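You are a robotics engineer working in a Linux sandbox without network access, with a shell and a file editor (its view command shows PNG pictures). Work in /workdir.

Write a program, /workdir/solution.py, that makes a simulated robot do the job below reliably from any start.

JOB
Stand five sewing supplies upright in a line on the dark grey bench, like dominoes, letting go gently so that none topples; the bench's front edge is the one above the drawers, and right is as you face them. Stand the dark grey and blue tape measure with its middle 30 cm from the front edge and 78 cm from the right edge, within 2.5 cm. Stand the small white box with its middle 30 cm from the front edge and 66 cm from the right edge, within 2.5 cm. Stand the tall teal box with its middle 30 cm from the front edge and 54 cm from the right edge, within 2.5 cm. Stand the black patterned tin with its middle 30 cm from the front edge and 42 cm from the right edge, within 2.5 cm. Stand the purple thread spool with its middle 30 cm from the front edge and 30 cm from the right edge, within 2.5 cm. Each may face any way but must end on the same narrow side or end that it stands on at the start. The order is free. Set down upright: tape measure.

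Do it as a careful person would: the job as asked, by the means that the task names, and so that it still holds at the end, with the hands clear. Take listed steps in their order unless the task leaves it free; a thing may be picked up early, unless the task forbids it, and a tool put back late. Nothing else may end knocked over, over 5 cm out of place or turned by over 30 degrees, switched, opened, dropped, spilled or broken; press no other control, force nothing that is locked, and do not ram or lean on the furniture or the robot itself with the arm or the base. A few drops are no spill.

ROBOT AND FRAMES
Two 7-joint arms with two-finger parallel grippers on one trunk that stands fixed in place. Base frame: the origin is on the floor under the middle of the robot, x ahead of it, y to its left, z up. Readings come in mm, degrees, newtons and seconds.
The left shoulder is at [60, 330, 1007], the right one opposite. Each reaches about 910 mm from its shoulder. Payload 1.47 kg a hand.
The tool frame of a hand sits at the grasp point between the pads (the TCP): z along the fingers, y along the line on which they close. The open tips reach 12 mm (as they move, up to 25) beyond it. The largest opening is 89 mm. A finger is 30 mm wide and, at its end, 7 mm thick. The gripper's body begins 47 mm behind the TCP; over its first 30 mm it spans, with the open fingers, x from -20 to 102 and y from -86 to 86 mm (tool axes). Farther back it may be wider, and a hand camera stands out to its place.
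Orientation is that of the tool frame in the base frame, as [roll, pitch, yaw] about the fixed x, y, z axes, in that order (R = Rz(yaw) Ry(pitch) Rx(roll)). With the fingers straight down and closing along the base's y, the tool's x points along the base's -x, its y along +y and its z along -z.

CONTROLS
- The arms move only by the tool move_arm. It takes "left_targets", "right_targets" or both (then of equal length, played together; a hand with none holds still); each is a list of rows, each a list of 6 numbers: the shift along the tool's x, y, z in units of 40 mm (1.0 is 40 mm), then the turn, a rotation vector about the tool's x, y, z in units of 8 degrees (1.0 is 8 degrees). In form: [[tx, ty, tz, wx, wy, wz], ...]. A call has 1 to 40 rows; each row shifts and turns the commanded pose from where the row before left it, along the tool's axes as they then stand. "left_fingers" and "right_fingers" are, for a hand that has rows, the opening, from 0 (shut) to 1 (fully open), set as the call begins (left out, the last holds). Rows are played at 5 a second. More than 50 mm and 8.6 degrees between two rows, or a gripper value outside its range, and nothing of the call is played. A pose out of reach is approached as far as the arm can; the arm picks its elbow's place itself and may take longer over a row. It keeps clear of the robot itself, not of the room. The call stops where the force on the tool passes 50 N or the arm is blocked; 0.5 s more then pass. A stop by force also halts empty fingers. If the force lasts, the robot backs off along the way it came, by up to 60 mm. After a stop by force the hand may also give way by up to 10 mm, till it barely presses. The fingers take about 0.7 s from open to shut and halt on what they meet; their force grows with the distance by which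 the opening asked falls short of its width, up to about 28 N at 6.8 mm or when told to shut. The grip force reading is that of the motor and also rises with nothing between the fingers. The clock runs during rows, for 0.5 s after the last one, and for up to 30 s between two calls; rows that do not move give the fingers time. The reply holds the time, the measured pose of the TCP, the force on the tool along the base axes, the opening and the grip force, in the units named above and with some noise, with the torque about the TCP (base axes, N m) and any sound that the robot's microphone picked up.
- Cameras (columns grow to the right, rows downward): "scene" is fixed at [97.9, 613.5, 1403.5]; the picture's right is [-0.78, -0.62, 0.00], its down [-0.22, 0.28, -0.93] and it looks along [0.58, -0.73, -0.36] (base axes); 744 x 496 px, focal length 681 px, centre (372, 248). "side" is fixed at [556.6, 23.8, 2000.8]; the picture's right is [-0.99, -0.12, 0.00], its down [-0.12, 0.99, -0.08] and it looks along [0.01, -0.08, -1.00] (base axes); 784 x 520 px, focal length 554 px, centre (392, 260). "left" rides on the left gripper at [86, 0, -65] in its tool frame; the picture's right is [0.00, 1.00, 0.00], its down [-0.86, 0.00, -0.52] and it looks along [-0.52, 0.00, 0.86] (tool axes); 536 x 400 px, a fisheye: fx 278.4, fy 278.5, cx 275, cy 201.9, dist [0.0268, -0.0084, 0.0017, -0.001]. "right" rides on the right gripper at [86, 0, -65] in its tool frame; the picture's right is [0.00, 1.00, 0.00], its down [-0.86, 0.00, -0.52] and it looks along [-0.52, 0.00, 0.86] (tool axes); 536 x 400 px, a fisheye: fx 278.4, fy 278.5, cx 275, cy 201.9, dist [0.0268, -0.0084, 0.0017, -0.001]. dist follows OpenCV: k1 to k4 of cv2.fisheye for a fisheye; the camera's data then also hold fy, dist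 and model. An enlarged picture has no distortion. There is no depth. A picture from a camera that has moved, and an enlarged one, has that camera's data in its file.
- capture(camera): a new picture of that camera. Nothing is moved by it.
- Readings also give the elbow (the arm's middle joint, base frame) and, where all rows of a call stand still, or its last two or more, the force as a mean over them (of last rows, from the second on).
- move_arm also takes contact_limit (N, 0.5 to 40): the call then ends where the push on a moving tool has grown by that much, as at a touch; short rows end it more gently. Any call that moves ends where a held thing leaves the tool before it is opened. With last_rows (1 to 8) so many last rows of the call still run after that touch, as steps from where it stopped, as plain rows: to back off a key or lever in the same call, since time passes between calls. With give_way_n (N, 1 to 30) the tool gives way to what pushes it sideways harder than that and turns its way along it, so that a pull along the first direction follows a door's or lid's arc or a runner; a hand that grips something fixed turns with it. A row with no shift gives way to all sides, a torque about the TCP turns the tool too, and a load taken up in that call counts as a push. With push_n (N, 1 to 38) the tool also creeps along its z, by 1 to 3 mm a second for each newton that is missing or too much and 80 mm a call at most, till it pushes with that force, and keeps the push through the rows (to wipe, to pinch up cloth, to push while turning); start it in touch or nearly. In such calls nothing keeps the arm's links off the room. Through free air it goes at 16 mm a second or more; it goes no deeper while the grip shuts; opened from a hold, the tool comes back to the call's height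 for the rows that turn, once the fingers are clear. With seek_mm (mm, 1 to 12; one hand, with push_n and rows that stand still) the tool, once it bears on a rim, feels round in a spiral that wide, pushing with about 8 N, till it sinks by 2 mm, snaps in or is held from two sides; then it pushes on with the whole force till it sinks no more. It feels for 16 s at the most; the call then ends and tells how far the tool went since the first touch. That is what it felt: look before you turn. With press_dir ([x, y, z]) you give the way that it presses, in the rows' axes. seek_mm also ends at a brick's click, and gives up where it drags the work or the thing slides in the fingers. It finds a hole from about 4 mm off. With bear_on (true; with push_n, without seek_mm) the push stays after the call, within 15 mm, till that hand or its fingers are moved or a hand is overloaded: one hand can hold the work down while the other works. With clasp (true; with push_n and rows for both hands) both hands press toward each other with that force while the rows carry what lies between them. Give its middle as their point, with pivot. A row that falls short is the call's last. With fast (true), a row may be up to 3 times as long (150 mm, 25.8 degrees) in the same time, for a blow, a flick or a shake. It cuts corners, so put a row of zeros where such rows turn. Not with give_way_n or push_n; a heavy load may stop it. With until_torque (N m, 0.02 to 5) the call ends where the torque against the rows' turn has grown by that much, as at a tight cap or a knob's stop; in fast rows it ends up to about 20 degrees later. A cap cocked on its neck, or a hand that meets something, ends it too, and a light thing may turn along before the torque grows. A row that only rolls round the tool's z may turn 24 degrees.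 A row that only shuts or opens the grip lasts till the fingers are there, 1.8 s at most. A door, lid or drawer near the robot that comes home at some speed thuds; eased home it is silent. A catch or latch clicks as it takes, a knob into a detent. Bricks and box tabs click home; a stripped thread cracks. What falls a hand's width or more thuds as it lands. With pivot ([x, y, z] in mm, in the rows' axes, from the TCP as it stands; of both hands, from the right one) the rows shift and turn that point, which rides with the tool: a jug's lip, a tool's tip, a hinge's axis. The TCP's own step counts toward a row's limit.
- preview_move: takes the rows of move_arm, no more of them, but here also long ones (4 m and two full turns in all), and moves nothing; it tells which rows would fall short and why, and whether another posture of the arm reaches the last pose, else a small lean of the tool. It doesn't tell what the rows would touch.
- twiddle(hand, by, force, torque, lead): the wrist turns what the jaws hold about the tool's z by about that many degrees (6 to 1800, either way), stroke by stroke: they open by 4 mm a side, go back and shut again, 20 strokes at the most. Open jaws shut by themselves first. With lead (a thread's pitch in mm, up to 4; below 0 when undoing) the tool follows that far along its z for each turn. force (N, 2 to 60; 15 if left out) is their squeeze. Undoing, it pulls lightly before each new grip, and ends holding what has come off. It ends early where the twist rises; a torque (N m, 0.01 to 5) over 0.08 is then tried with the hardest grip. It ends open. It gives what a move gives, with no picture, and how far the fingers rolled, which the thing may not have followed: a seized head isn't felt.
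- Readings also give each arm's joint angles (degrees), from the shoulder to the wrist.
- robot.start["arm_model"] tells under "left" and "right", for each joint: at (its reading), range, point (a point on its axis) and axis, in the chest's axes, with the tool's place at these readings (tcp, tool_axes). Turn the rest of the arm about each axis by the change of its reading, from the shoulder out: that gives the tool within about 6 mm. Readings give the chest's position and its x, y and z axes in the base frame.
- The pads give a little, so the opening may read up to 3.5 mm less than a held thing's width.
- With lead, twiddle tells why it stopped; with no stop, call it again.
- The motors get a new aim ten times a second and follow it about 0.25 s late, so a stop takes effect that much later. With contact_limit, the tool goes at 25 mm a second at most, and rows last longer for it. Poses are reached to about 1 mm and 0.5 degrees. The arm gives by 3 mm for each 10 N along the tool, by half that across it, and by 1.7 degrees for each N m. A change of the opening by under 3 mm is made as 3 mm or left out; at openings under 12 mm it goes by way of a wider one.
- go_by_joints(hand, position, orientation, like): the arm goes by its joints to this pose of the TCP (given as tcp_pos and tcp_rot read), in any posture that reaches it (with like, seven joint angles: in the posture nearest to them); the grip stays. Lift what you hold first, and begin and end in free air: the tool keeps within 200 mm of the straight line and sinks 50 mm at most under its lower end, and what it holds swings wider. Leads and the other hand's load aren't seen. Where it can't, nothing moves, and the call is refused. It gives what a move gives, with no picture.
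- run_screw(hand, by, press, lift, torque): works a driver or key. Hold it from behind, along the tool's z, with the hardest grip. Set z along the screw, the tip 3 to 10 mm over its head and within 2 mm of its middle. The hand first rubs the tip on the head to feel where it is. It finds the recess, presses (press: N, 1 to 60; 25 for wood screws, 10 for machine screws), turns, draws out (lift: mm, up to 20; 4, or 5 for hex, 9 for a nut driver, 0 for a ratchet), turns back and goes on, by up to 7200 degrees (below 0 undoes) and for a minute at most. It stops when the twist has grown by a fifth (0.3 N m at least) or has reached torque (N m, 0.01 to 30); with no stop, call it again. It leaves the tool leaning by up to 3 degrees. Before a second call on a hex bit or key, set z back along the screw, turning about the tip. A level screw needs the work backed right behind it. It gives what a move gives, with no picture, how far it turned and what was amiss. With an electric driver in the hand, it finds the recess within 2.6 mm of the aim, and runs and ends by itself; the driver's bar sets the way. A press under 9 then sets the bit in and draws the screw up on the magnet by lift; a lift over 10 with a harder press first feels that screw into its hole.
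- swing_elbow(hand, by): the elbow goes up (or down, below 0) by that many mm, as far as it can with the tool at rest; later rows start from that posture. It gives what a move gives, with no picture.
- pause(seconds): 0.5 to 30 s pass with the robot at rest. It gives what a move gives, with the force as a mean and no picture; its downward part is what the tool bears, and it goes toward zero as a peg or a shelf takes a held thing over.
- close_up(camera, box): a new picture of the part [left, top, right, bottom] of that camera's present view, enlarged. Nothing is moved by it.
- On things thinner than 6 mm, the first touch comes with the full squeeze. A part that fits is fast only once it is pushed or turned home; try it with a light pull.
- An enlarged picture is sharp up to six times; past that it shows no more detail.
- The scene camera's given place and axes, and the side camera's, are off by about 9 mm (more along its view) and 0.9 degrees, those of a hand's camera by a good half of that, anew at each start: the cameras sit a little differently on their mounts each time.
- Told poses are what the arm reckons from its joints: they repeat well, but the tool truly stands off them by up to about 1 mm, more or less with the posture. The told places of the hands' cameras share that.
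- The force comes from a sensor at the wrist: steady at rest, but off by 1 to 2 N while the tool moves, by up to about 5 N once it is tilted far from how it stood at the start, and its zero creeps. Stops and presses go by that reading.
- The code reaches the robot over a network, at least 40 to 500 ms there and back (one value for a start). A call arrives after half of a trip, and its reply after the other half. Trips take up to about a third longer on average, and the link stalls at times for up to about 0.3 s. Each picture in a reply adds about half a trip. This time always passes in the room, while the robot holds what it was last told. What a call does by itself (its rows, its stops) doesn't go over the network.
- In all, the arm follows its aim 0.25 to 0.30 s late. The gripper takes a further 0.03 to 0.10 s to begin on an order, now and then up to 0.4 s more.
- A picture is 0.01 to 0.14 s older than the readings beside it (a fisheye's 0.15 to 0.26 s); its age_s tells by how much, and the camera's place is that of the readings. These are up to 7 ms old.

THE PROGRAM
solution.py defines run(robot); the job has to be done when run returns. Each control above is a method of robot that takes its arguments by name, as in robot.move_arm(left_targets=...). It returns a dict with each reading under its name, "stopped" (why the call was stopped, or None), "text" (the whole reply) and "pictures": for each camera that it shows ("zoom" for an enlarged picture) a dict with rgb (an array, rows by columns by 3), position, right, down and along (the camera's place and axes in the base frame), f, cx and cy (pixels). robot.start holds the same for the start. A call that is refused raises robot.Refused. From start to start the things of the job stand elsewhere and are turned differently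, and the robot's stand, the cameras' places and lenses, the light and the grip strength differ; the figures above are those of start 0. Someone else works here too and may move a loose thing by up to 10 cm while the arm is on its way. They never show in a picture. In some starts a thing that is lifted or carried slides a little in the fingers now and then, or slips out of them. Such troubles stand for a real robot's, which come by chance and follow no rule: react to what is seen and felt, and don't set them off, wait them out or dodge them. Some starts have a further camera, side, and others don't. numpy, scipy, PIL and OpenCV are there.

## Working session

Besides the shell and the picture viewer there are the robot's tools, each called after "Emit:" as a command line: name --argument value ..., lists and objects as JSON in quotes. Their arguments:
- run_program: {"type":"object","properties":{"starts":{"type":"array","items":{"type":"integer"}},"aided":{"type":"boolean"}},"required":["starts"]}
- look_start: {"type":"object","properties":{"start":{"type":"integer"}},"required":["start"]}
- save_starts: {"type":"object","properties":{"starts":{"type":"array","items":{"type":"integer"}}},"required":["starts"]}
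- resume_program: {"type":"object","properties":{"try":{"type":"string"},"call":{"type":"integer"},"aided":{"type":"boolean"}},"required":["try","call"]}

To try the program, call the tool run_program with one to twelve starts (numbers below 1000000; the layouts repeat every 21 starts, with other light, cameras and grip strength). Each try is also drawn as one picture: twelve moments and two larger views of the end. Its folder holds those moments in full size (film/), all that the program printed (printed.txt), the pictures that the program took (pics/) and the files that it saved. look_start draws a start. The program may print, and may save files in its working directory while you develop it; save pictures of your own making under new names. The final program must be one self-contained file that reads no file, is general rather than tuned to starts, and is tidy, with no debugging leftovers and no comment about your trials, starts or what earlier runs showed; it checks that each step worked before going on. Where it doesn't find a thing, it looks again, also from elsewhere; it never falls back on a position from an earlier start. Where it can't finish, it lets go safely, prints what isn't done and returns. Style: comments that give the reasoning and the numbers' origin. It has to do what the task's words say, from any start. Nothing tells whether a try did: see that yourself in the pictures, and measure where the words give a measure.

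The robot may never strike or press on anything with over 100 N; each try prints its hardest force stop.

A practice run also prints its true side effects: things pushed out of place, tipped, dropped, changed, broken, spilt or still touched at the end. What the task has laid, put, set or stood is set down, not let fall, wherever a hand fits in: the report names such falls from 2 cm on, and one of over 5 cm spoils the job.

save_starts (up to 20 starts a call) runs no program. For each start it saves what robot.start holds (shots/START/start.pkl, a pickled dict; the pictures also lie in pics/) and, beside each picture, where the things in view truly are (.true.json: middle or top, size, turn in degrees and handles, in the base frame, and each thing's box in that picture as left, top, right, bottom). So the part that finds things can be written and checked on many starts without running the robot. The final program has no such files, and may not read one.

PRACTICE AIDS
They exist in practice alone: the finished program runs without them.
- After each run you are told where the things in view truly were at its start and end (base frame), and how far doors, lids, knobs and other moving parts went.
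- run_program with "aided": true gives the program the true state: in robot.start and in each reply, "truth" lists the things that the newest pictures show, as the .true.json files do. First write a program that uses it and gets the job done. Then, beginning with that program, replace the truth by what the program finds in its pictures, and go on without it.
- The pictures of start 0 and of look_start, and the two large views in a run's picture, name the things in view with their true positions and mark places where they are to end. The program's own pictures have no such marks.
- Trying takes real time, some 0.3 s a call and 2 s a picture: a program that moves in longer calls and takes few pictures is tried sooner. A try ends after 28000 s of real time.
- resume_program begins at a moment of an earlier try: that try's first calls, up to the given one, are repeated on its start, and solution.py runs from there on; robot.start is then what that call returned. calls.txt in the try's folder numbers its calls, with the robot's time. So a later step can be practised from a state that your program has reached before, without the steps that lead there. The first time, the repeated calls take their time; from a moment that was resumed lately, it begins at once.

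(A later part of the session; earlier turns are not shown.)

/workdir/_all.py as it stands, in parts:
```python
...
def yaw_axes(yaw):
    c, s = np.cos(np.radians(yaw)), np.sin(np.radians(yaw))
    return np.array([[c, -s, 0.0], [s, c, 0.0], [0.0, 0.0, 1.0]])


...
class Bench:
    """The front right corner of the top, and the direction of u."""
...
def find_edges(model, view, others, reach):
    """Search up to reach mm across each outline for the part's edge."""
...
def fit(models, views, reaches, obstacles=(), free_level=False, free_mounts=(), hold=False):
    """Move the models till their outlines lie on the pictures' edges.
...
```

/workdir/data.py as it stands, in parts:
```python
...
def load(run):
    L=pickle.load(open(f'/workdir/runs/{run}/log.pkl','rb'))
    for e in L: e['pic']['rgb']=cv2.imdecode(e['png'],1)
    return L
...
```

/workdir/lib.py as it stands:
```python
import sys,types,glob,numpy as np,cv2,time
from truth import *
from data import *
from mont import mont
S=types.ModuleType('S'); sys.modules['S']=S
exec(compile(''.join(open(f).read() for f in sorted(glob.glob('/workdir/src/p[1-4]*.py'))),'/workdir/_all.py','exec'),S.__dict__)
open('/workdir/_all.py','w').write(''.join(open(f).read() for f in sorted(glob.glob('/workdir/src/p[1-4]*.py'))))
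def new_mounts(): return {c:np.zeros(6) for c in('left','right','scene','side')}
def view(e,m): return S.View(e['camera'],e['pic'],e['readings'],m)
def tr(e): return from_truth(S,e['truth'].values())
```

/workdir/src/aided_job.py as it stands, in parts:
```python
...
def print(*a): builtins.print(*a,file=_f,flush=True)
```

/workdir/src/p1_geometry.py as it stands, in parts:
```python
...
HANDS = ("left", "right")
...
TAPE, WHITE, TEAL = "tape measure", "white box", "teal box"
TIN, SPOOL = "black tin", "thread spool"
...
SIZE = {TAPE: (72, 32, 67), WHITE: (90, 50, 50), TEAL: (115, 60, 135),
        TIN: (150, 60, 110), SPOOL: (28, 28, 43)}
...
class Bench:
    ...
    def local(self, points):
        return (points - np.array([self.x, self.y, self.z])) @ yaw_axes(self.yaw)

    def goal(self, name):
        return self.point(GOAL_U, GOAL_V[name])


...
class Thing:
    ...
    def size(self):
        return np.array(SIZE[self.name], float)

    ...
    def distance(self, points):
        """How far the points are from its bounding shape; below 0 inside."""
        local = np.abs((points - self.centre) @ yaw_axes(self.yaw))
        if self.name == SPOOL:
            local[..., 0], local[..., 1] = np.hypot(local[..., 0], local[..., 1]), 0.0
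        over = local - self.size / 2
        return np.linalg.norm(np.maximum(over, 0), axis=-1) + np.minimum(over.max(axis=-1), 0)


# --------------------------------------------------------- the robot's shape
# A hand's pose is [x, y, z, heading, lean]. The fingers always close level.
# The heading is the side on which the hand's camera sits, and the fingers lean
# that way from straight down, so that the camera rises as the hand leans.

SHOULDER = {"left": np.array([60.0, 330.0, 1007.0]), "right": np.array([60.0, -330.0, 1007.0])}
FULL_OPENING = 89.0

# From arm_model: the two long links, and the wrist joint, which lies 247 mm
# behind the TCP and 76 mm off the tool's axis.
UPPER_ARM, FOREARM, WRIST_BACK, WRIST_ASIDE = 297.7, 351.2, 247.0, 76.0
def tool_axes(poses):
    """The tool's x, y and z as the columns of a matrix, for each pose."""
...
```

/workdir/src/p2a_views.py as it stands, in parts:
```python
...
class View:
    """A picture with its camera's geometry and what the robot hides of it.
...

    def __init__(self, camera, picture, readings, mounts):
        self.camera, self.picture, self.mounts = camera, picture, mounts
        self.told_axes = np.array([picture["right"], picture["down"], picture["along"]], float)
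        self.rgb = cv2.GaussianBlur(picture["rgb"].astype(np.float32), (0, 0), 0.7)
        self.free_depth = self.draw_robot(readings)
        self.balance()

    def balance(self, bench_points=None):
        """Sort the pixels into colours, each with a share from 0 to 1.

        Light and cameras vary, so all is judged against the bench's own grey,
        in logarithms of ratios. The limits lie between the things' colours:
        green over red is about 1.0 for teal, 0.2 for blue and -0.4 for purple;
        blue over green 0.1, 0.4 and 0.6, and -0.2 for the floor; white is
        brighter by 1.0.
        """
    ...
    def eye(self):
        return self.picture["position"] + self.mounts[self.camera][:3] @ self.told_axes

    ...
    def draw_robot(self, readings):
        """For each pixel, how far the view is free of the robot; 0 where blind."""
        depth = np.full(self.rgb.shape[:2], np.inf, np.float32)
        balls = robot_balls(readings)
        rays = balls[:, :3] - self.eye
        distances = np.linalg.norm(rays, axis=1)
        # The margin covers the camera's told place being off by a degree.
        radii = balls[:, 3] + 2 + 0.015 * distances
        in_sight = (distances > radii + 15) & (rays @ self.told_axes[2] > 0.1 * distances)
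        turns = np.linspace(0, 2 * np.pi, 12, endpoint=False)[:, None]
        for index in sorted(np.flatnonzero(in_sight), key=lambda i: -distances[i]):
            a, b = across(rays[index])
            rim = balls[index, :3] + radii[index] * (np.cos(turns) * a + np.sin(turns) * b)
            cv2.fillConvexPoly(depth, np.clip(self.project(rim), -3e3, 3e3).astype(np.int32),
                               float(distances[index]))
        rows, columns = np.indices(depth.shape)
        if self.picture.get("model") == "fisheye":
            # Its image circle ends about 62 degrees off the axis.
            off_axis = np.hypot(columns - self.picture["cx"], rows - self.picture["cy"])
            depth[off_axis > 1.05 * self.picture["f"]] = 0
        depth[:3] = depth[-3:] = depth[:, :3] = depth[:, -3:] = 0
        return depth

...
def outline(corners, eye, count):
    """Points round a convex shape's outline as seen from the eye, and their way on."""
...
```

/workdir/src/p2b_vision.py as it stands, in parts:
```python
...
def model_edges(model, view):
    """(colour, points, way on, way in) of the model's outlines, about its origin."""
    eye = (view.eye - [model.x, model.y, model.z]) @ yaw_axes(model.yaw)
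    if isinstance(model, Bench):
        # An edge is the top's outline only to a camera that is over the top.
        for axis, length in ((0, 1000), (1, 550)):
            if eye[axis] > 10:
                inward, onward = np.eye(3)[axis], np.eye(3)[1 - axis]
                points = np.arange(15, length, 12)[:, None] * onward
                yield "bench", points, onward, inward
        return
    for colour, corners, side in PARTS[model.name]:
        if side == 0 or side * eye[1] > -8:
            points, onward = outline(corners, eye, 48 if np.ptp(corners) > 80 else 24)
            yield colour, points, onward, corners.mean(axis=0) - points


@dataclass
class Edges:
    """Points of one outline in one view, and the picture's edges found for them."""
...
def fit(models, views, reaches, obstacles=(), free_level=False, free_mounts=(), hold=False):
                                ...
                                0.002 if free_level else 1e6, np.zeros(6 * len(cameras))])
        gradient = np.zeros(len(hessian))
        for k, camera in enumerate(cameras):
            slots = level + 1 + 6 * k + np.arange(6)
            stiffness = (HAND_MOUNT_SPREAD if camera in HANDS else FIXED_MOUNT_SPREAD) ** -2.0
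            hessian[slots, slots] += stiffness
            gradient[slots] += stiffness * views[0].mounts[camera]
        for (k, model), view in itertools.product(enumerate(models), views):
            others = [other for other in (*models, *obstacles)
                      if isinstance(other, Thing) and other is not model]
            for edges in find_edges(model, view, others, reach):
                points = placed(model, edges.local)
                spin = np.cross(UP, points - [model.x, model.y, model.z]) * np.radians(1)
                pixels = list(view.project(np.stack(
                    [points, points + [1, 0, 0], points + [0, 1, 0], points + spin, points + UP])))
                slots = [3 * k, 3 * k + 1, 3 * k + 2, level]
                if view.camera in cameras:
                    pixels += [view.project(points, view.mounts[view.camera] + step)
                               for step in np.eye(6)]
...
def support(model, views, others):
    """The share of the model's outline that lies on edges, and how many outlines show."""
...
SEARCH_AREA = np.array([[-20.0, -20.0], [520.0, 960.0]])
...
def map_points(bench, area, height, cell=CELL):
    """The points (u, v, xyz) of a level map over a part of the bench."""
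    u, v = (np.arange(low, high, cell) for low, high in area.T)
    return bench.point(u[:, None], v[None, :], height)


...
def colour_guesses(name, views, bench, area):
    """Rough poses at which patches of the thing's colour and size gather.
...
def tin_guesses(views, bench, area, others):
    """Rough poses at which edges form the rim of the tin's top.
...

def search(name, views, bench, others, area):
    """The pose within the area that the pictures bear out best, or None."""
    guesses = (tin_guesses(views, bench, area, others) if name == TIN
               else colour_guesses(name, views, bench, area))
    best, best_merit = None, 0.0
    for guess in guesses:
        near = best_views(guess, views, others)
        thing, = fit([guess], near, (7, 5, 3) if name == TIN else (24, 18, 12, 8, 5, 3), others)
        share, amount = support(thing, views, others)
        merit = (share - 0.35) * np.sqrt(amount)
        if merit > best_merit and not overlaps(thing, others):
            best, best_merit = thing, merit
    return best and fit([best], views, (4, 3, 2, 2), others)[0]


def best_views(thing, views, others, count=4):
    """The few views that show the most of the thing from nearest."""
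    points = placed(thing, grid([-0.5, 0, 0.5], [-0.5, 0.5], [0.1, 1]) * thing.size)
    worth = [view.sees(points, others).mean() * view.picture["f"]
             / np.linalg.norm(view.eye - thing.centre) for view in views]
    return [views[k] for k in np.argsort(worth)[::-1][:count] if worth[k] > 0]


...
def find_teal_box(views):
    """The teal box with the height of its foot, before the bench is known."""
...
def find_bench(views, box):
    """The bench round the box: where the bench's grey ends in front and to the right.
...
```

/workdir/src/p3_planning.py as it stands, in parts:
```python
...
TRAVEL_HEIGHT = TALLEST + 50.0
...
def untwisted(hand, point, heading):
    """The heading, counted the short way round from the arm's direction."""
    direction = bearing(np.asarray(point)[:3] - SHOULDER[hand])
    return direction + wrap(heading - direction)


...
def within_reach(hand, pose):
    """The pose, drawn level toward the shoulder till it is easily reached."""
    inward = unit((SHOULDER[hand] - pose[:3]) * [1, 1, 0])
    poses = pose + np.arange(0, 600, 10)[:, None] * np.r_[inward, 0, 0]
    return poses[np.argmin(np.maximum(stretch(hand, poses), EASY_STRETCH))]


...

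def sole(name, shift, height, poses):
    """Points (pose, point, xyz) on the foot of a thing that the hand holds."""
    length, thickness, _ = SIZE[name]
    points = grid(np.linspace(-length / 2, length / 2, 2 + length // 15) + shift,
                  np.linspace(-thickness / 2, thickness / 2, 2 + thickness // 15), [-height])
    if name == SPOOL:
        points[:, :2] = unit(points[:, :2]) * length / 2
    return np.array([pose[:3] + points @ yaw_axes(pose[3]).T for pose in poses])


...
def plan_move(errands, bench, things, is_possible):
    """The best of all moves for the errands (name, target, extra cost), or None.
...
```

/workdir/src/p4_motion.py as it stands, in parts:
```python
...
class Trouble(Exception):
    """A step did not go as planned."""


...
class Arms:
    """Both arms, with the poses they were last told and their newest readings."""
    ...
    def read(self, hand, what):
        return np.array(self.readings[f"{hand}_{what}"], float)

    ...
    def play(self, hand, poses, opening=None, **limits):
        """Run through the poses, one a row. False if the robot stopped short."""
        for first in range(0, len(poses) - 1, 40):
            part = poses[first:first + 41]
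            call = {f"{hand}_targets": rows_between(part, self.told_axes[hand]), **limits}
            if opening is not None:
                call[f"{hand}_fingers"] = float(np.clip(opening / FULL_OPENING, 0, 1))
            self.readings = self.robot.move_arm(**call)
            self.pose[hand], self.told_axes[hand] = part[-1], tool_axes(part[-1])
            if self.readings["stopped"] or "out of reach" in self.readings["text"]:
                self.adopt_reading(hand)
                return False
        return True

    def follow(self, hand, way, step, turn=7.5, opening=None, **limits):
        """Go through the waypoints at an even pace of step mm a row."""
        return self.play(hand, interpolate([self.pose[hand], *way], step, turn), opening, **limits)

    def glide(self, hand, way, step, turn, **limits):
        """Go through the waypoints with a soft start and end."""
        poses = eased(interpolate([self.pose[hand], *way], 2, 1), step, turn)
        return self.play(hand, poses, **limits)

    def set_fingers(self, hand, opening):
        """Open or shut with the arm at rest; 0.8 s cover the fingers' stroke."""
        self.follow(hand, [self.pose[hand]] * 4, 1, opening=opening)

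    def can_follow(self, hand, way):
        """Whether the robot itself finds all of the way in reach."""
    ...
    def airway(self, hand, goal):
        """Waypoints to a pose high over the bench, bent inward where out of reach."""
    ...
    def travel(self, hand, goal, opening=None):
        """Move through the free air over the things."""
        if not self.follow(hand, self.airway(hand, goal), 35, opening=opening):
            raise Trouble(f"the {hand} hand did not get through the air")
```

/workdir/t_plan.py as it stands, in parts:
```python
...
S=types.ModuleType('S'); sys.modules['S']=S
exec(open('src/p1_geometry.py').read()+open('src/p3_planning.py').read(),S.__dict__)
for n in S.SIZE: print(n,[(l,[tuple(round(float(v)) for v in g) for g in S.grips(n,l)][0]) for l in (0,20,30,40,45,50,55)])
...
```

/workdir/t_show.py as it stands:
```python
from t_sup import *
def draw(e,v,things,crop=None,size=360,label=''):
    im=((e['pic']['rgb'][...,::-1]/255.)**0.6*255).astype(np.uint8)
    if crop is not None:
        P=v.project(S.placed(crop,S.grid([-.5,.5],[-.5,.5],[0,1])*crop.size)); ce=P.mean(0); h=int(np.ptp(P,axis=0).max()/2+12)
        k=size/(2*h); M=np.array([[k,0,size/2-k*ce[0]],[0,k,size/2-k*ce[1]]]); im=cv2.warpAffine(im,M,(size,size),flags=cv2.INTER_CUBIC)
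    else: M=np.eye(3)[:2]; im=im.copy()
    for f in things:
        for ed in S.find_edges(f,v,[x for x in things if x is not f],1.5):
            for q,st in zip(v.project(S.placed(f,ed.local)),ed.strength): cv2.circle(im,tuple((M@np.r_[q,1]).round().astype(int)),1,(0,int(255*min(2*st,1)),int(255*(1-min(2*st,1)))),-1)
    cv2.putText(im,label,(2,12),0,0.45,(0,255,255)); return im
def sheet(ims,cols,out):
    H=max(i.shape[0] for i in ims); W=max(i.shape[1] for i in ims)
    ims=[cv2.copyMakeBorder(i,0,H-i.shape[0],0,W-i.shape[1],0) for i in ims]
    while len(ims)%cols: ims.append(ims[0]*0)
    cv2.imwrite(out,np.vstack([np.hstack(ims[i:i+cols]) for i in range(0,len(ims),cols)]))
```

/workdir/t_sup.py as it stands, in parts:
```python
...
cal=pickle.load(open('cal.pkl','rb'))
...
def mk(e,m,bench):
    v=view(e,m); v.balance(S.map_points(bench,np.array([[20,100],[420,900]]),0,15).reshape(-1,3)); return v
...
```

```bash
cd /workdir; cut -c1-260 runs/008_start7/out.txt | sed 's/ elb=[0-9.]*//'; grep -h "lower" runs/00[789]*/out.txt | sed 's/.*tcp=\[[^,]*,[^,]*, \([0-9.]*\)\].*F=\(\[[^]]*\]\).*\] \(.*\)$/\1 \2 \3/' | cut -c1-120 | head -50
```

```text
white box left lean 25.0 az -90>-0 cost 18 vias 0 lift 14
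  down    t=85.7 tcp=[593.4, 151.9, 977.5] w=74.0 g=0.0 F=[0.0, 0.3, 0.9] T=[0.01, 0.01, 0.0] | [594.0, 152.0, 970.0] yaw 0.0 tilt 0 [945.0, 995.0]
  shut    t=88.8 tcp=[593.5, 152.2, 977.9] w=49.1 g=21.7 F=[0.5, 0.1, 0.9] T=[0.05, 0.07, -0.01] | [594.0, 152.0, 970.0] yaw 0.0 tilt 0 [945.0, 995.0]
  lift    t=91.4 tcp=[593.7, 152.0, 991.9] w=49.1 g=21.9 F=[0.4, 0.2, -0.3] T=[0.02, 0.05, -0.02] | [594.0, 152.0, 984.0] yaw 0.0 tilt 0 [959.0, 1009.0]
  carry   t=97.3 tcp=[729.2, 109.4, 991.4] w=49.1 g=22.0 F=[-1.5, 0.1, -2.2] T=[-0.02, -0.27, -0.01] | [730.0, 109.0, 984.0] yaw 90.0 tilt 0 [958.0, 1009.0]
  lower   t=104.1 tcp=[729.9, 110.1, 978.0] w=49.1 g=21.6 F=[-0.9, 0.4, -0.2] T=[-0.03, -0.18, -0.03] | [730.0, 110.0, 970.0] yaw 90.0 tilt 0 [945.0, 995.0] stopped in row 17 (left hand): the force on the tool changed by as much as was asked; the co
  open    t=106.0 tcp=[729.8, 110.2, 978.1] w=63.6 g=0.1 F=[-1.5, 0.5, -0.8] T=[-0.07, -0.26, -0.03] | [730.0, 110.0, 970.0] yaw 90.0 tilt 0 [945.0, 995.0]
  away    t=110.0 tcp=[657.6, 109.7, 1129.4] w=63.6 g=0.1 F=[-1.1, 0.6, -0.7] T=[-0.07, -0.19, -0.03] | [730.0, 110.0, 970.0] yaw 90.0 tilt 0 [945.0, 995.0]
tape measure left lean 25.0 az 0>-0 cost 13 vias 0 lift 14
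  down    t=126.8 tcp=[609.1, 230.6, 986.4] w=55.6 g=0.1 F=[-0.9, 0.5, -1.0] T=[-0.06, -0.19, -0.02] | [610.0, 230.0, 978.0] yaw 0.0 tilt 1 [945.0, 1012.0]
  shut    t=129.9 tcp=[609.5, 230.2, 986.6] w=32.0 g=21.7 F=[-0.5, 0.2, -0.9] T=[-0.04, -0.19, 0.0] | [610.0, 230.0, 978.0] yaw 0.0 tilt 1 [945.0, 1012.0]
  lift    t=132.5 tcp=[609.7, 230.1, 1000.5] w=32.0 g=22.2 F=[-1.2, 0.6, -3.6] T=[-0.07, -0.22, -0.04] | [610.0, 230.0, 992.0] yaw 0.0 tilt 1 [959.0, 1026.0]
  carry   t=136.2 tcp=[728.9, 229.8, 1001.3] w=32.0 g=22.2 F=[-2.5, 0.2, 1.9] T=[-0.04, -0.24, -0.02] | [719.0, 230.0, 978.0] yaw 0.0 tilt 0 [945.0, 1012.0]
  lower   t=140.6 tcp=[728.9, 229.8, 1001.3] w=32.0 g=22.2 F=[-1.4, 0.4, 0.0] T=[-0.03, -0.31, -0.01] | [719.0, 230.0, 978.0] yaw 0.0 tilt 1 [945.0, 1012.0] stopped in row 5 (left hand): the force on the tool changed by as much as was asked; the com
  open    t=142.5 tcp=[729.3, 230.2, 1001.0] w=45.6 g=0.0 F=[-1.4, 0.6, -0.8] T=[-0.07, -0.24, -0.03] | [719.0, 230.0, 978.0] yaw 0.0 tilt 1 [945.0, 1012.0]
  away    t=146.2 tcp=[663.0, 229.9, 1129.7] w=45.6 g=0.0 F=[-1.2, 0.2, -1.2] T=[-0.02, -0.24, -0.01] | [719.0, 230.0, 978.0] yaw 0.0 tilt 1 [945.0, 1012.0]
thread spool right lean 25.0 az 3>0 cost 26 vias 0 lift 14
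  down    t=166.3 tcp=[576.3, -509.3, 978.3] w=52.0 g=0.2 F=[0.0, -0.5, -0.9] T=[0.07, -0.04, 0.04] | [575.0, -510.0, 966.0] yaw -157.0 tilt 0 [945.0, 988.0]
  shut    t=169.4 tcp=[576.5, -509.5, 978.6] w=27.2 g=21.5 F=[0.2, -0.5, -0.9] T=[0.06, -0.01, 0.04] | [575.0, -509.0, 967.0] yaw -157.0 tilt 1 [945.0, 988.0]
  lift    t=172.0 tcp=[576.5, -509.9, 992.8] w=27.2 g=22.4 F=[0.3, -0.4, -1.2] T=[0.04, -0.01, 0.01] | [575.0, -510.0, 981.0] yaw -157.0 tilt 1 [959.0, 1003.0]
  carry   t=179.4 tcp=[730.6, -249.7, 992.3] w=27.2 g=21.9 F=[0.2, -0.2, -0.9] T=[0.02, 0.0, 0.02] | [729.0, -249.0, 980.0] yaw -160.0 tilt 1 [959.0, 1002.0]
  lower   t=186.4 tcp=[730.6, -249.3, 978.7] w=27.2 g=21.7 F=[0.1, -0.4, -0.1] T=[0.05, -0.01, 0.03] | [729.0, -248.0, 967.0] yaw -160.0 tilt 1 [945.0, 988.0] stopped in row 18 (right hand): the force on the tool changed by as much as was asked; the
  open    t=188.3 tcp=[730.7, -249.4, 978.7] w=42.0 g=0.0 F=[0.0, -0.2, -0.7] T=[0.02, -0.03, 0.01] | [730.0, -248.0, 966.0] yaw -160.0 tilt 0 [945.0, 988.0]
  away    t=192.3 tcp=[660.1, -251.2, 1129.6] w=42.0 g=0.1 F=[-0.1, -0.5, -0.4] T=[0.07, -0.02, 0.03] | [730.0, -248.0, 966.0] yaw -160.0 tilt 0 [945.0, 988.0]
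black tin right lean 25.0 az 90>0 cost 23 vias 0 lift 14
  down    t=208.1 tcp=[571.2, -170.4, 1028.3] w=83.2 g=0.1 F=[0.6, -0.4, 0.0] T=[0.06, 0.08, 0.04] | [570.0, -170.0, 1000.0] yaw -90.0 tilt 0 [945.0, 1055.0]
  shut    t=211.1 tcp=[571.0, -170.4, 1028.5] w=60.1 g=22.2 F=[0.1, -0.2, 0.2] T=[0.02, 0.05, 0.03] | [571.0, -170.0, 1000.0] yaw -90.0 tilt 0 [945.0, 1055.0]
  lift    t=213.7 tcp=[570.8, -169.8, 1043.0] w=60.1 g=22.0 F=[0.5, 0.3, -1.8] T=[-0.04, 0.07, 0.03] | [571.0, -169.0, 1014.0] yaw -90.0 tilt 0 [959.0, 1069.0]
  carry   t=219.7 tcp=[731.1, -129.9, 1042.9] w=60.1 g=21.9 F=[0.3, -0.7, -2.4] T=[0.09, 0.02, 0.04] | [731.0, -129.0, 1014.0] yaw -180.0 tilt 1 [958.0, 1070.0]
  lower   t=226.7 tcp=[731.1, -129.3, 1029.0] w=60.1 g=22.2 F=[0.4, 0.0, -0.8] T=[0.02, -0.14, 0.05] | [731.0, -129.0, 1000.0] yaw -180.0 tilt 0 [945.0, 1055.0] stopped in row 18 (right hand): the force on the tool changed by as much as was asked; t
  open    t=228.5 tcp=[731.3, -129.3, 1029.0] w=73.6 g=0.0 F=[-0.2, -0.6, -0.4] T=[0.07, -0.04, 0.04] | [731.0, -129.0, 1000.0] yaw -180.0 tilt 0 [945.0, 1055.0]
  away    t=231.6 tcp=[683.6, -130.9, 1130.4] w=73.6 g=0.1 F=[0.3, -0.5, 0.1] T=[0.07, 0.06, 0.02] | [731.0, -129.0, 1000.0] yaw -180.0 tilt 0 [945.0, 1055.0]
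teal box left lean 30.0 az 0>0 cost 28 vias 0 lift 14
  down    t=254.0 tcp=[542.2, -8.3, 1059.0] w=83.6 g=0.2 F=[-1.4, 0.2, -0.8] T=[0.0, -0.25, 0.0] | [544.0, -9.0, 1012.0] yaw -90.0 tilt 0 [945.0, 1080.0]
  shut    t=257.1 tcp=[541.8, -8.7, 1059.2] w=60.1 g=22.0 F=[-1.5, 0.0, -0.8] T=[0.02, -0.27, 0.03] | [544.0, -9.0, 1012.0] yaw -90.0 tilt 0 [945.0, 1080.0]
  lift    t=259.7 tcp=[541.9, -8.4, 1072.9] w=60.1 g=21.8 F=[-1.6, 0.4, -2.3] T=[-0.03, -0.3, -0.02] | [544.0, -9.0, 1026.0] yaw -90.0 tilt 0 [959.0, 1094.0]
  carry   t=264.8 tcp=[727.6, -9.8, 1072.4] w=60.1 g=22.1 F=[-1.5, 0.4, -2.5] T=[-0.04, -0.31, -0.02] | [730.0, -10.0, 1026.0] yaw -90.0 tilt 0 [958.0, 1094.0]
  lower   t=271.7 tcp=[728.2, -9.5, 1059.2] w=60.1 g=21.7 F=[-1.2, 0.4, -0.4] T=[-0.01, -0.2, -0.03] | [730.0, -10.0, 1013.0] yaw -90.0 tilt 0 [945.0, 1080.0] stopped in row 17 (left hand): the force on the tool changed by as much as was asked; the 
  open    t=273.6 tcp=[728.1, -9.5, 1059.0] w=73.2 g=0.1 F=[-1.3, 0.1, -0.6] T=[0.0, -0.24, 0.01] | [730.0, -10.0, 1012.0] yaw -90.0 tilt 0 [945.0, 1080.0]
  away    t=276.3 tcp=[687.6, -10.9, 1130.1] w=73.2 g=0.0 F=[-1.6, 0.3, -0.9] T=[-0.02, -0.29, -0.01] | [730.0, -10.0, 1012.0] yaw -90.0 tilt 0 [945.0, 1080.0]
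977.0 [-0.2, 1.7, -0.4] stopped in row 18 (left hand): the force on the tool changed by as much as was asked; the comman
987.3 [0.1, 1.5, -2.4] stopped in row 18 (left hand): the force on the tool changed by as much as was asked; the command
979.9 [0.4, 0.2, 1.0] stopped in row 19 (right hand): the force on the tool changed by as much as was asked; the command
1067.4 [1.0, 2.7, -0.8] stopped in row 18 (left hand): the force on the tool changed by as much as was asked; the comman
1058.6 [1.5, 0.6, 2.0] stopped in row 5 (right hand): the force on the tool changed by as much as was asked; the command
976.8 [-0.1, -0.5, 0.1] stopped in row 17 (right hand): the force on the tool changed by as much as was asked; the comma
986.9 [-0.2, -1.3, -1.6] stopped in row 18 (right hand): the force on the tool changed by as much as was asked; the comm
1028.4 [0.5, -1.3, -1.0] stopped in row 19 (right hand): the force on the tool changed by as much as was asked; the comm
1068.5 [0.1, -1.3, 1.1] stopped in row 3 (right hand): the force on the tool changed by as much as was asked; the comman
1054.7 [0.5, -1.0, 1.1] stopped in row 18 (right hand): the force on the tool changed by as much as was asked; the comma
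978.4 [0.3, -1.1, 1.1] stopped in row 18 (right hand): the force on the tool changed by as much as was asked; the comman
987.1 [-0.1, 0.4, -0.7] stopped in row 18 (left hand): the force on the tool changed by as much as was asked; the comman
978.0 [-0.1, 0.5, 1.6] stopped in row 18 (left hand): the force on the tool changed by as much as was asked; the command
1035.8 [0.0, 0.3, -1.3] stopped in row 17 (right hand): the force on the tool changed by as much as was asked; the comma
978.5 [-0.2, 0.3, 0.7] stopped in row 18 (right hand): the force on the tool changed by as much as was asked; the comman
1057.9 [0.2, 0.4, 1.4] stopped in row 18 (left hand): the force on the tool changed by as much as was asked; the command
987.4 [-0.4, 0.2, -2.1] stopped in row 19 (left hand): the force on the tool changed by as much as was asked; the comman
990.6 [-0.4, 0.1, -0.3] stopped in row 5 (left hand): the force on the tool changed by as much as was asked; the command
1029.3 [0.4, -0.7, -1.7] stopped in row 18 (right hand): the force on the tool changed by as much as was asked; the comm
1052.6 [-0.3, 0.3, -0.3] stopped in row 19 (left hand): the force on the tool changed by as much as was asked; the comma
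977.9 [0.2, -1.1, 0.8] stopped in row 18 (right hand): the force on the tool changed by as much as was asked; the comman
988.2 [0.1, 0.2, -0.8] stopped in row 18 (left hand): the force on the tool changed by as much as was asked; the command
977.4 [-0.1, 0.3, 0.8] stopped in row 19 (left hand): the force on the tool changed by as much as was asked; the command
978.5 [-0.1, -0.1, 0.9] stopped in row 18 (right hand): the force on the tool changed by as much as was asked; the comma
1051.8 [0.1, 0.1, 0.4] stopped in row 4 (right hand): the force on the tool changed by as much as was asked; the command
1060.2 [-0.9, 0.7, 0.4] stopped in row 18 (left hand): the force on the tool changed by as much as was asked; the comman
987.2 [0.1, -0.3, -1.8] stopped in row 17 (left hand): the force on the tool changed by as much as was asked; the comman
977.8 [0.2, 0.0, 0.5] stopped in row 18 (left hand): the force on the tool changed by as much as was asked; the commande
1028.8 [-0.9, 0.7, -0.7] stopped in row 19 (right hand): the force on the tool changed by as much as was asked; the comm
978.0 [-0.6, 0.4, 1.0] stopped in row 18 (right hand): the force on the tool changed by as much as was asked; the comman
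1053.0 [0.1, -0.4, 0.5] stopped in row 17 (left hand): the force on the tool changed by as much as was asked; the comman
986.8 [0.3, 0.1, -1.1] stopped in row 18 (left hand): the force on the tool changed by as much as was asked; the command
991.2 [0.1, -0.1, 0.8] stopped in row 5 (left hand): the force on the tool changed by as much as was asked; the commande
1042.9 [-0.5, 0.5, 1.2] stopped in row 5 (right hand): the force on the tool changed by as much as was asked; the comman
978.6 [-0.1, 0.0, 0.8] stopped in row 18 (right hand): the force on the tool changed by as much as was asked; the comman
1069.3 [0.3, 0.0, 0.9] stopped in row 5 (left hand): the force on the tool changed by as much as was asked; the commande
978.0 [-0.9, 0.4, -0.2] stopped in row 17 (left hand): the force on the tool changed by as much as was asked; the comman
1001.3 [-1.4, 0.4, 0.0] stopped in row 5 (left hand): the force on the tool changed by as much as was asked; the command
978.7 [0.1, -0.4, -0.1] stopped in row 18 (right hand): the force on the tool changed by as much as was asked; the comma
1029.0 [0.4, 0.0, -0.8] stopped in row 18 (right hand): the force on the tool changed by as much as was asked; the comma
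1059.2 [-1.2, 0.4, -0.4] stopped in row 17 (left hand): the force on the tool changed by as much as was asked; the comma
```

```bash
cd /workdir; cat > t1.py <<'E'
from t_show import *
ims=[]
for r in RUNS[:8:2]:
    L=load(r); m,b=cal[r]; bench=S.Bench(*b)
    for e in L:
        if e['camera'] in S.HANDS and e['tag'] in('high:tape measure','low:tape measure','down:tape measure','away:tape measure'):
            _,th=tr(e); v=mk(e,m,bench); t=S.replace(th[S.TAPE],z=bench.z); o=[x for x in th.values() if x.name!=S.TAPE]
            f,=S.fit([t],[v],(6,4,3,2,2),o); d=(f.foot-t.foot)@S.yaw_axes(t.yaw)
            ims.append(draw(e,v,[f],f,size=300,label=f"{r[9:]} {e['tag'][:4]} {d[0]:.1f} {d[1]:.1f} "+' '.join('%.2f'%np.minimum(2*x.strength,1).mean() for x in S.find_edges(f,v,o,1.5))))
sheet(ims,4,'viz/b.png')
E
python t1.py
```

```text
(no output)
```

View /workdir/viz/b.png

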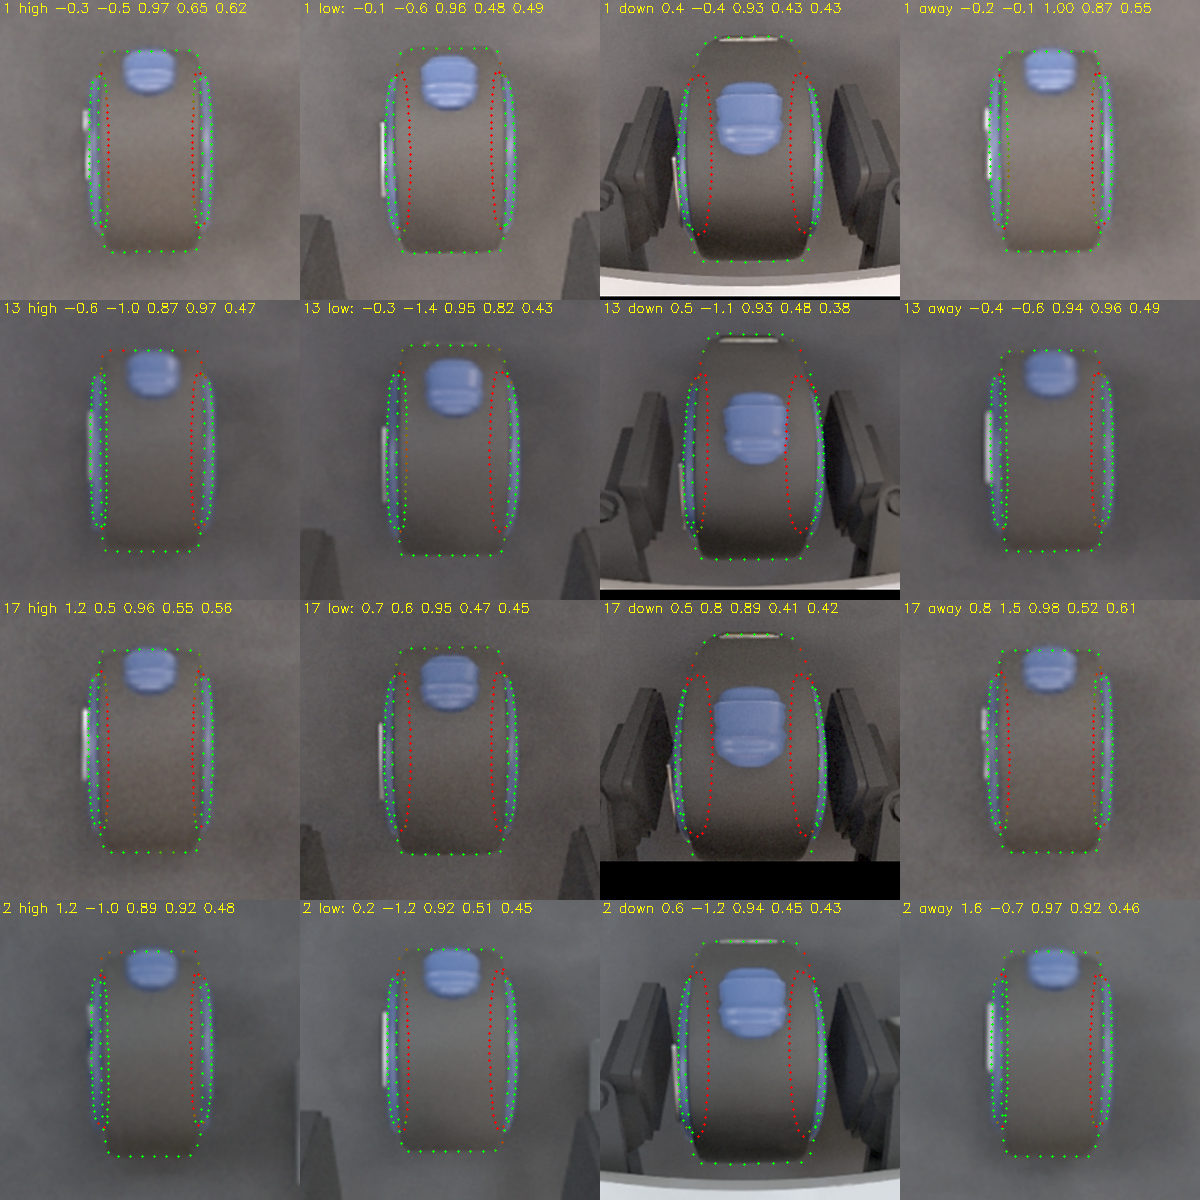

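```bash
cd /workdir; python - <<'E'
p='src/p2b_vision.py'; s=open(p).read()
s=s.replace('''            points, onward = outline(corners, eye, 48 if np.ptp(corners) > 80 else 24)
            yield colour, points, onward, corners.mean(axis=0) - points
''','''            points, onward = outline(corners, eye, 48 if np.ptp(corners) > 80 else 24)
            inward = corners.mean(axis=0) - points
            # Seen edge on, the case hides the inner half of a disc.
            shown = (side * inward[:, 1] <= 0) | (side * eye[1] > 20)
            yield colour, points[shown], onward[shown], inward[shown]
''')
open(p,'w').write(s)
p='src/p2a_views.py'; s=open(p).read()
s=s.replace('''        in_sight = (distances > radii + 15)''','''        if self.camera not in HANDS and (distances - radii).min() < 60:
            return np.zeros_like(depth)
        in_sight = (distances > radii + 15)''')
open(p,'w').write(s)
p='src/p1_geometry.py'; s=open(p).read()
s=s.replace('''        return np.linalg.norm(np.maximum(over, 0), axis=-1) + np.minimum(over.max(axis=-1), 0)
''','''        return np.linalg.norm(np.maximum(over, 0), axis=-1) + np.minimum(over.max(axis=-1), 0)

    def offset(self, other):
        """How far another pose of it is off, as it matters to the fingers.

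        That is the sideways shift of its ends; a shift lengthwise counts half.
        """
        along, aside, _ = np.abs((other.foot - self.foot) @ yaw_axes(self.yaw))
        if self.name == SPOOL:
            return np.hypot(along, aside)
        swing = abs(np.sin(np.radians(other.yaw - self.yaw))) * self.size[0] / 2
        return max(along / 2, aside + swing)
''')
open(p,'w').write(s)
p='src/p4_motion.py'; s=open(p).read()
s=s.replace('''    """A step did not go as planned."""''','''    """The job cannot be finished."""''')
s=s.replace('''            self.readings = self.robot.move_arm(**call)
''','''            try:
                self.readings = self.robot.move_arm(**call)
            except self.robot.Refused:
                return False
''')
s=s.replace('''        if not self.follow(hand, self.airway(hand, goal), 35, opening=opening):
            raise Trouble(f"the {hand} hand did not get through the air")
''','''        return self.follow(hand, self.airway(hand, goal), 35, opening=opening)
''')
open(p,'w').write(s)
E
cat > src/p4b_knowledge.py <<'E'
# ------------------------------------------------------- keeping track by eye

# The share of an outline that lies on edges is about 0.9 for a right pose and
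# 0.2 for a wrong one. Under a quarter of an outline tells nothing.
SURE, LIKELY, LEAST_SEEN = 0.75, 0.55, 0.25
# The plainest things are searched first, as they may hide the others.
SEARCH_ORDER = (TEAL, WHITE, SPOOL, TAPE, TIN)
# Far and partial views place a thing within this offset.
ROUGH_TOLERANCE = 10.0


def from_hands(views):
    return [view for view in views if view.camera in HANDS]


class Knowledge:
    """What the pictures have told of the bench, the supplies and the cameras."""

    def __init__(self, robot):
        self.mounts = {camera: np.zeros(6) for camera in (*HANDS, *robot.start["pictures"])}
        self.fixed_cameras = [camera for camera in self.mounts if camera not in HANDS]
        self.bench, self.grey_points = None, None
        self.things = {}
        self.lost = set(SIZE)

    def view(self, camera, reply, readings):
        return View(camera, reply["pictures"][camera], readings, self.mounts, self.grey_points)

    def others(self, name):
        return [thing for thing in self.things.values()
                if thing.name != name and thing.name not in self.lost]

    def take_grey(self, bench, area, views):
        """Judge colours against this part of the bench from now on."""
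        self.grey_points = map_points(bench, np.array(area), 0, 15).reshape(-1, 3)
        for view in views:
            view.balance(self.grey_points)

    def sketch_bench(self, views):
        """Place the bench roughly, starting from the teal box. True if that worked."""
        box = find_teal_box(views)
        if support(box, from_hands(views), [])[0] < 0.45:
            return False
        self.take_grey(Bench(box.x, box.y, box.z, 0), [[-200, -200], [200, 200]], views)
        self.things[TEAL], self.bench = box, find_bench(views, box)
        return self.bench is not None

    def measure_all(self, views):
        """Place the bench and the supplies exactly. True if the bench is certain.

        The same outlines, seen from several sides, also tell the bench's
        height and how the hands' cameras truly sit.
        """
        box, near = self.things[TEAL], from_hands(views)
        middle = self.bench.local(box.foot)[1]
        self.take_grey(self.bench, [[20, middle - 450], [420, middle + 350]], views)
        self.bench, box = fit([find_bench(near, box) or self.bench, box], near,
                              (15, 10, 7, 5, 4, 3, 2), free_level=True, free_mounts=HANDS)
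        self.things, self.lost = {TEAL: box}, set(SIZE)
        self.search_lost(near)
        self.bench, *things = fit([self.bench, *self.things.values()], near, (3, 2, 2, 1.5),
                                  free_level=True, free_mounts=HANDS)
        self.things = {thing.name: thing for thing in things}
        self.take_grey(self.bench, [[20, 100], [420, 900]], views)
        return support(self.bench, near, things)[0] > SURE - 0.05

    def align_fixed_cameras(self, views):
        """Fit their mounts to the known things; drop a camera that still disagrees."""
        things = self.others(None)
        plain = [thing for thing in things if thing.name in SEARCH_ORDER[:3]]
        for camera in list(self.fixed_cameras):
            own = [view for view in views if view.camera == camera]
            # A degree is 25 mm at their distance, and they may be off by two.
            fit(plain, own, (45, 30, 20, 12, 8), things, free_mounts=[camera], hold=True)
            fit([self.bench, *things], own, (6, 4, 3, 3), free_mounts=[camera], hold=True)
            if not self.is_clear(own):
                self.fixed_cameras.remove(camera)

    def is_clear(self, views):
        """Whether most of the things that these views should show are there."""
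        results = [support(thing, views, self.others(thing.name)) for thing in self.others(None)]
        shares = [share for share, amount in results if amount >= LEAST_SEEN]
        return bool(shares) and np.median(shares) >= LIKELY

    def search_lost(self, views, radius=None):
        """Search for the lost things, all over or within radius of where they were."""
        for name in (name for name in SEARCH_ORDER if name in self.lost):
            area, last = SEARCH_AREA, self.things.get(name)
            if radius:
                area = self.bench.local(last.foot)[:2] + np.array([[-radius], [radius]])
            found = search(name, views, self.bench, self.others(name), area, last)
            if found:
                share, amount = support(found, views, self.others(name))
                if share >= LIKELY and amount >= LEAST_SEEN:
                    self.things[name] = found
                    self.lost.remove(name)

    def check(self, views, focus=None, tolerance=ROUGH_TOLERANCE):
        """Compare new views with what is known. True if nothing has changed.

        A thing that is not plainly where it was is searched for. The thing in
        focus has to show, and within the tolerance; others may be hidden.
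        """
        views = [view for view in views if view.camera in HANDS or self.is_clear([view])]
        before, doubted = dict(self.things), set()
        for thing in self.others(None):
            others = self.others(thing.name)
            # A hand's camera is nearer and better known than the fixed ones.
            well_seen = support(thing, from_hands(views), others)[1] >= 0.6
            best = from_hands(views) if well_seen else views
            fitted, = fit([thing], best, (6, 4, 3, 2, 2), others)
            share, amount = support(fitted, best, others)
            if amount >= LEAST_SEEN and share >= SURE:
                self.things[thing.name] = fitted
            elif amount >= LEAST_SEEN or thing.name == focus:
                doubted.add(thing.name)
        self.lost |= doubted
        # Things are moved by 100 mm at most.
        self.search_lost(views, radius=130)
        unchanged = [name for name, thing in before.items() if thing.offset(self.things[name])
                     <= (tolerance if name == focus else ROUGH_TOLERANCE)]
        self.things.update({name: before[name] for name in unchanged})
        return len(unchanged) == len(before) and not self.lost

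    def misses(self):
        """How far each thing stands from its place in the line."""
        return {name: np.linalg.norm((thing.foot - self.bench.goal(name))[:2])
                for name, thing in self.things.items()}


E
cat > src/p5_job.py <<'E'
# ------------------------------------------------------------------- the job

# A thing counts as placed within this distance. That leaves more than half of
# the 25 mm allowed for errors in measuring it and the bench's edges.
PLACED = 10.0

# Both hands see the whole bench from here, at the height at which they start.
OVERVIEW = {"left": np.array([500.0, 300, 1290, 0, 40]),
            "right": np.array([500.0, -300, 1290, 0, 40])}
# An idle hand waits here, out of the other's way.
PARKED = {"left": np.array([430.0, 550, 1250, 0, 25]),
          "right": np.array([430.0, -550, 1250, 0, 25])}

# Rounds of near views, as (u, v, heading against u) for each hand. They cover
# the front and right edges and the ground before the line from several sides.
TOURS = (
    {"right": [(130, 150, -60), (150, 330, 75), (230, 470, 0)],
     "left": [(200, 560, 0), (150, 820, -75), (130, 760, 55)]},
    {"right": [(90, 120, 30), (260, 250, -20), (70, 420, -15)],
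     "left": [(70, 620, 15), (270, 680, -40), (120, 880, -20)]},
)
TOUR_HEIGHT, TOUR_LEAN = 255.0, 30.0


class Job:
    def __init__(self, robot):
        self.robot = robot
        self.arms = Arms(robot)
        self.known = Knowledge(robot)
        self.failed_picks = []

    # ---- looking

    def look(self, *cameras):
        return [self.known.view(camera, self.robot.capture(camera=camera), self.arms.readings)
                for camera in cameras]

    def look_by(self, hand, with_fixed=False):
        """A still row first, as a hand's picture is up to 0.26 s older than its place."""
        self.arms.follow(hand, [self.arms.pose[hand]], 1)
        return self.look(hand, *(self.known.fixed_cameras if with_fixed else []))

    def park(self, hand):
        away = np.linalg.norm(self.arms.pose[hand] - PARKED[hand]) > 5
        if away and not self.arms.travel(hand, PARKED[hand]):
            raise Trouble(f"the {hand} hand cannot get out of the way")

    def overview(self, heading=0):
        views = []
        for hand in HANDS:
            self.arms.travel(hand, OVERVIEW[hand] + [0, 0, 0, heading, 0])
            views += self.look_by(hand)
        return views

    def tour(self, stations):
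        """Near views from the stations, or from as close to them as the arms reach."""
        bench, views = self.known.bench, []
        for hand in HANDS:
            self.park(hand)
        for hand, spots in stations.items():
            for u, v, turn in spots:
                point = bench.point(u, v, TOUR_HEIGHT)
                pose = within_reach(hand, np.r_[point, untwisted(hand, point, bench.yaw + turn),
                                                TOUR_LEAN])
                if self.arms.can_follow(hand, self.arms.airway(hand, pose)):
                    self.arms.travel(hand, pose)
                    views += self.look_by(hand)
            self.park(hand)
        return views + self.look(*self.known.fixed_cameras)

    def survey(self):
        """Find the bench and the supplies, with more views until that succeeds."""
        start, known = self.robot.start, self.known
        views = [known.view(camera, start, start) for camera in start["pictures"]]
        for heading in (0, -35, 35):
            views += self.overview(heading)
            if known.sketch_bench(views):
                break
        else:
            raise Trouble("the bench with the teal box was not found")
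        for stations in TOURS:
            views += self.tour(stations)
            if known.measure_all(views):
                return known.align_fixed_cameras(views)
        raise Trouble("the bench's edges were not found")

    def find_lost(self):
        for stations in TOURS:
            views = self.tour(stations)
            self.known.search_lost(views)
            if not self.known.lost:
                return self.known.check(views)
        raise Trouble(f"not seen standing anywhere: {', '.join(sorted(self.known.lost))}")

    # ---- choosing

    def prepare(self, move):
        """Clear the other hand away and ask the robot whether it can make the move."""
        if any(np.abs(move.pick.pose - pose).max() < 4.5 for pose in self.failed_picks):
            return False
        self.park(next(hand for hand in HANDS if hand != move.hand))
        return self.arms.can_follow(move.hand, [
            *self.arms.airway(move.hand, move.pick.high), move.pick.low, *move.carry,
            move.place.low, move.place.high])

    def choose(self, names):
        """The next move. Low things go first, so that tall ones don't crowd the hand."""
        bench, things = self.known.bench, self.known.things
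        errands = [(name, bench.goal(name), 0.15 * SIZE[name][2]) for name in names]
        move = plan_move(errands, bench, things, self.prepare)
        if move is None:
            raise Trouble("no safe way was found to move what is left")
        return move

    # ---- moving

    def pick(self, move):
        """Grip the thing, looking on the way down. False, with the hand up, if not."""
        arms, hand, name, visit = self.arms, move.hand, move.name, move.pick
        if not arms.travel(hand, visit.high, visit.opening):
            self.failed_picks.append(visit.pose)
            return False
        if not self.known.check(self.look_by(hand, with_fixed=True), name, 2.5):
            return False
        way_back = [visit.high]
        for pose in (visit.low, visit.pose):
            at_grip = pose is visit.pose
            if not (arms.follow(hand, [pose], 5, contact_limit=5)
                    and self.known.check(self.look_by(hand, with_fixed=at_grip), name, 6.0)):
                break
            if at_grip:
                arms.set_fingers(hand, 0)
                if self.holds(hand, name):
                    return True
                self.release(hand, visit.opening)
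            else:
                way_back.insert(0, pose)
        self.failed_picks.append(visit.pose)
        self.withdraw(hand, way_back)
        return False

    def holds(self, hand, name):
        """The opening reads up to 3.5 mm under the width of what is held."""
        return -6 < self.arms.read(hand, "width") - SIZE[name][1] < 4

    def release(self, hand, opening):
        """Open just enough to be free, and wait till the fingers have done so."""
        for _ in range(3):
            self.arms.set_fingers(hand, opening)
            if self.arms.read(hand, "width") > opening - 3:
                return
        raise Trouble(f"the {hand} hand does not open")

    def withdraw(self, hand, way):
        if not self.arms.glide(hand, way, 18, 5):
            raise Trouble(f"the {hand} hand cannot get clear")

    def lower(self, hand, level):
        """Lower what the hand holds till the bench bears it.

        That is due at the level at which it was picked, or sooner if it has
        slid in the fingers; an early touch has to be felt twice.
        """
        arms = self.arms
        for _ in range(8):
            before = arms.pose[hand]
            arms.follow(hand, [np.r_[before[:2], level - 5, before[3:]]], 1, contact_limit=3)
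            if arms.pose[hand][2] < level + 3 or before[2] - arms.pose[hand][2] < 1.5:
                return

    def put(self, move):
        """Carry the gripped thing to its place, or as far as it stays in the hand."""
        arms, hand, name = self.arms, move.hand, move.name
        arrived = (arms.glide(hand, move.carry[1:2], 6, 5) and self.holds(hand, name)
                   and arms.glide(hand, move.carry[2:-1], 15, 6))
        if arms.read(hand, "width") > SIZE[name][1] / 2:
            self.lower(hand, move.place.pose[2])
            self.release(hand, move.place.opening)
        pose = arms.pose[hand]
        thing, turn = self.known.things[name], pose[3] - move.pick.pose[3]
        foot = pose[:3] + yaw_axes(turn) @ (thing.foot - move.pick.pose[:3])
        self.known.things[name] = replace(thing, x=foot[0], y=foot[1], yaw=thing.yaw + turn)
        self.withdraw(hand, [move.place.low, move.place.high] if arrived
                      else way_out(hand, pose, thing))
        self.known.check(self.look_by(hand, with_fixed=True), name, 0.0)

    def do(self):
        self.survey()
        known = self.known
        # Five moves are the least; the rest is for slips and changed plans.
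        for _ in range(30):
            if known.lost:
                self.find_lost()
            names = [name for name, miss in known.misses().items() if miss > PLACED]
            if names:
                move = self.choose(names)
                if self.pick(move):
                    self.put(move)
            elif known.check(self.overview() + self.look(*known.fixed_cameras)):
                return
        raise Trouble("too many tries were needed")


def run(robot):
    job = Job(robot)
    try:
        job.do()
    except Trouble as trouble:
        misses = job.known.misses() if job.known.bench else {}
        left = [name for name in SIZE if name in job.known.lost or misses[name] > PLACED]
        print(f"Stopped, as {trouble}. Not in place: {', '.join(left) or 'none'}.")
    else:
        print("All five stand in line; off by (mm):",
              ", ".join(f"{name} {miss:.0f}" for name, miss in job.known.misses().items()))
E
python - <<'E'
p='/workdir/src/p2a_views.py'; s=open(p).read()
s=s.replace("def __init__(self, camera, picture, readings, mounts):","def __init__(self, camera, picture, readings, mounts, bench_points=None):")
s=s.replace("        self.balance()\n","        self.balance(bench_points)\n")
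s=s.replace("def balance(self, bench_points=None):","def balance(self, bench_points):")
open(p,'w').write(s)
p='/workdir/src/p2b_vision.py'; s=open(p).read()
s=s.replace('''def search(name, views, bench, others, area):
    """The pose within the area that the pictures bear out best, or None."""
    guesses = (tin_guesses(views, bench, area, others) if name == TIN
               else colour_guesses(name, views, bench, area))
    best, best_merit = None, 0.0
    for guess in guesses:
        near = best_views(guess, views, others)
        thing, = fit([guess], near, (7, 5, 3) if name == TIN else (24, 18, 12, 8, 5, 3), others)
''','''def search(name, views, bench, others, area, last=None):
    """The pose that the pictures bear out best, in the area or at the last; or None."""
    guesses = (tin_guesses(views, bench, area, others) if name == TIN
               else colour_guesses(name, views, bench, area))
    best, best_merit = None, 0.0
    for guess in guesses + ([last] if last else []):
        reaches = (7, 5, 3) if name == TIN or guess is last else (24, 18, 12, 8, 5, 3)
        thing, = fit([guess], best_views(guess, views, others), reaches, others)
''')
s=s.replace('''            others = [other for other in (*models, *obstacles)
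                      if isinstance(other, Thing) and other is not model]
''','''            others = [other for other in (*models, *obstacles) if isinstance(other, Thing)
                      and (isinstance(model, Bench) or other.name != model.name)]
''')
open(p,'w').write(s)
p='/workdir/src/p3_planning.py'; s=open(p).read()
s=s.replace('''def sole(name,''','''def way_out(hand, pose, thing):
    """Back along the fingers, which sweeps nothing between or beside them, then up."""
    fingers = tool_axes(pose)[:, 2]
    rise = max(thing.z + thing.size[2] + 40 - pose[2], 0)
    low = pose + np.r_[fingers * rise / fingers[2], 0, 0]
    return [low, within_reach(hand, np.r_[low[:2], max(low[2], thing.z + TRAVEL_HEIGHT), low[3:]])]


def sole(name,''')
open(p,'w').write(s)
E
ls src; sed -i "s#p\[1-4\]\*#p[1-5]*#g" lib.py; python -c "from lib import *; print(S.Job)"
```

```text
aided_job.py
p1_geometry.py
p2a_views.py
p2b_vision.py
p3_planning.py
p4_motion.py
p4b_knowledge.py
p5_job.py
<class 'S.Job'>
```

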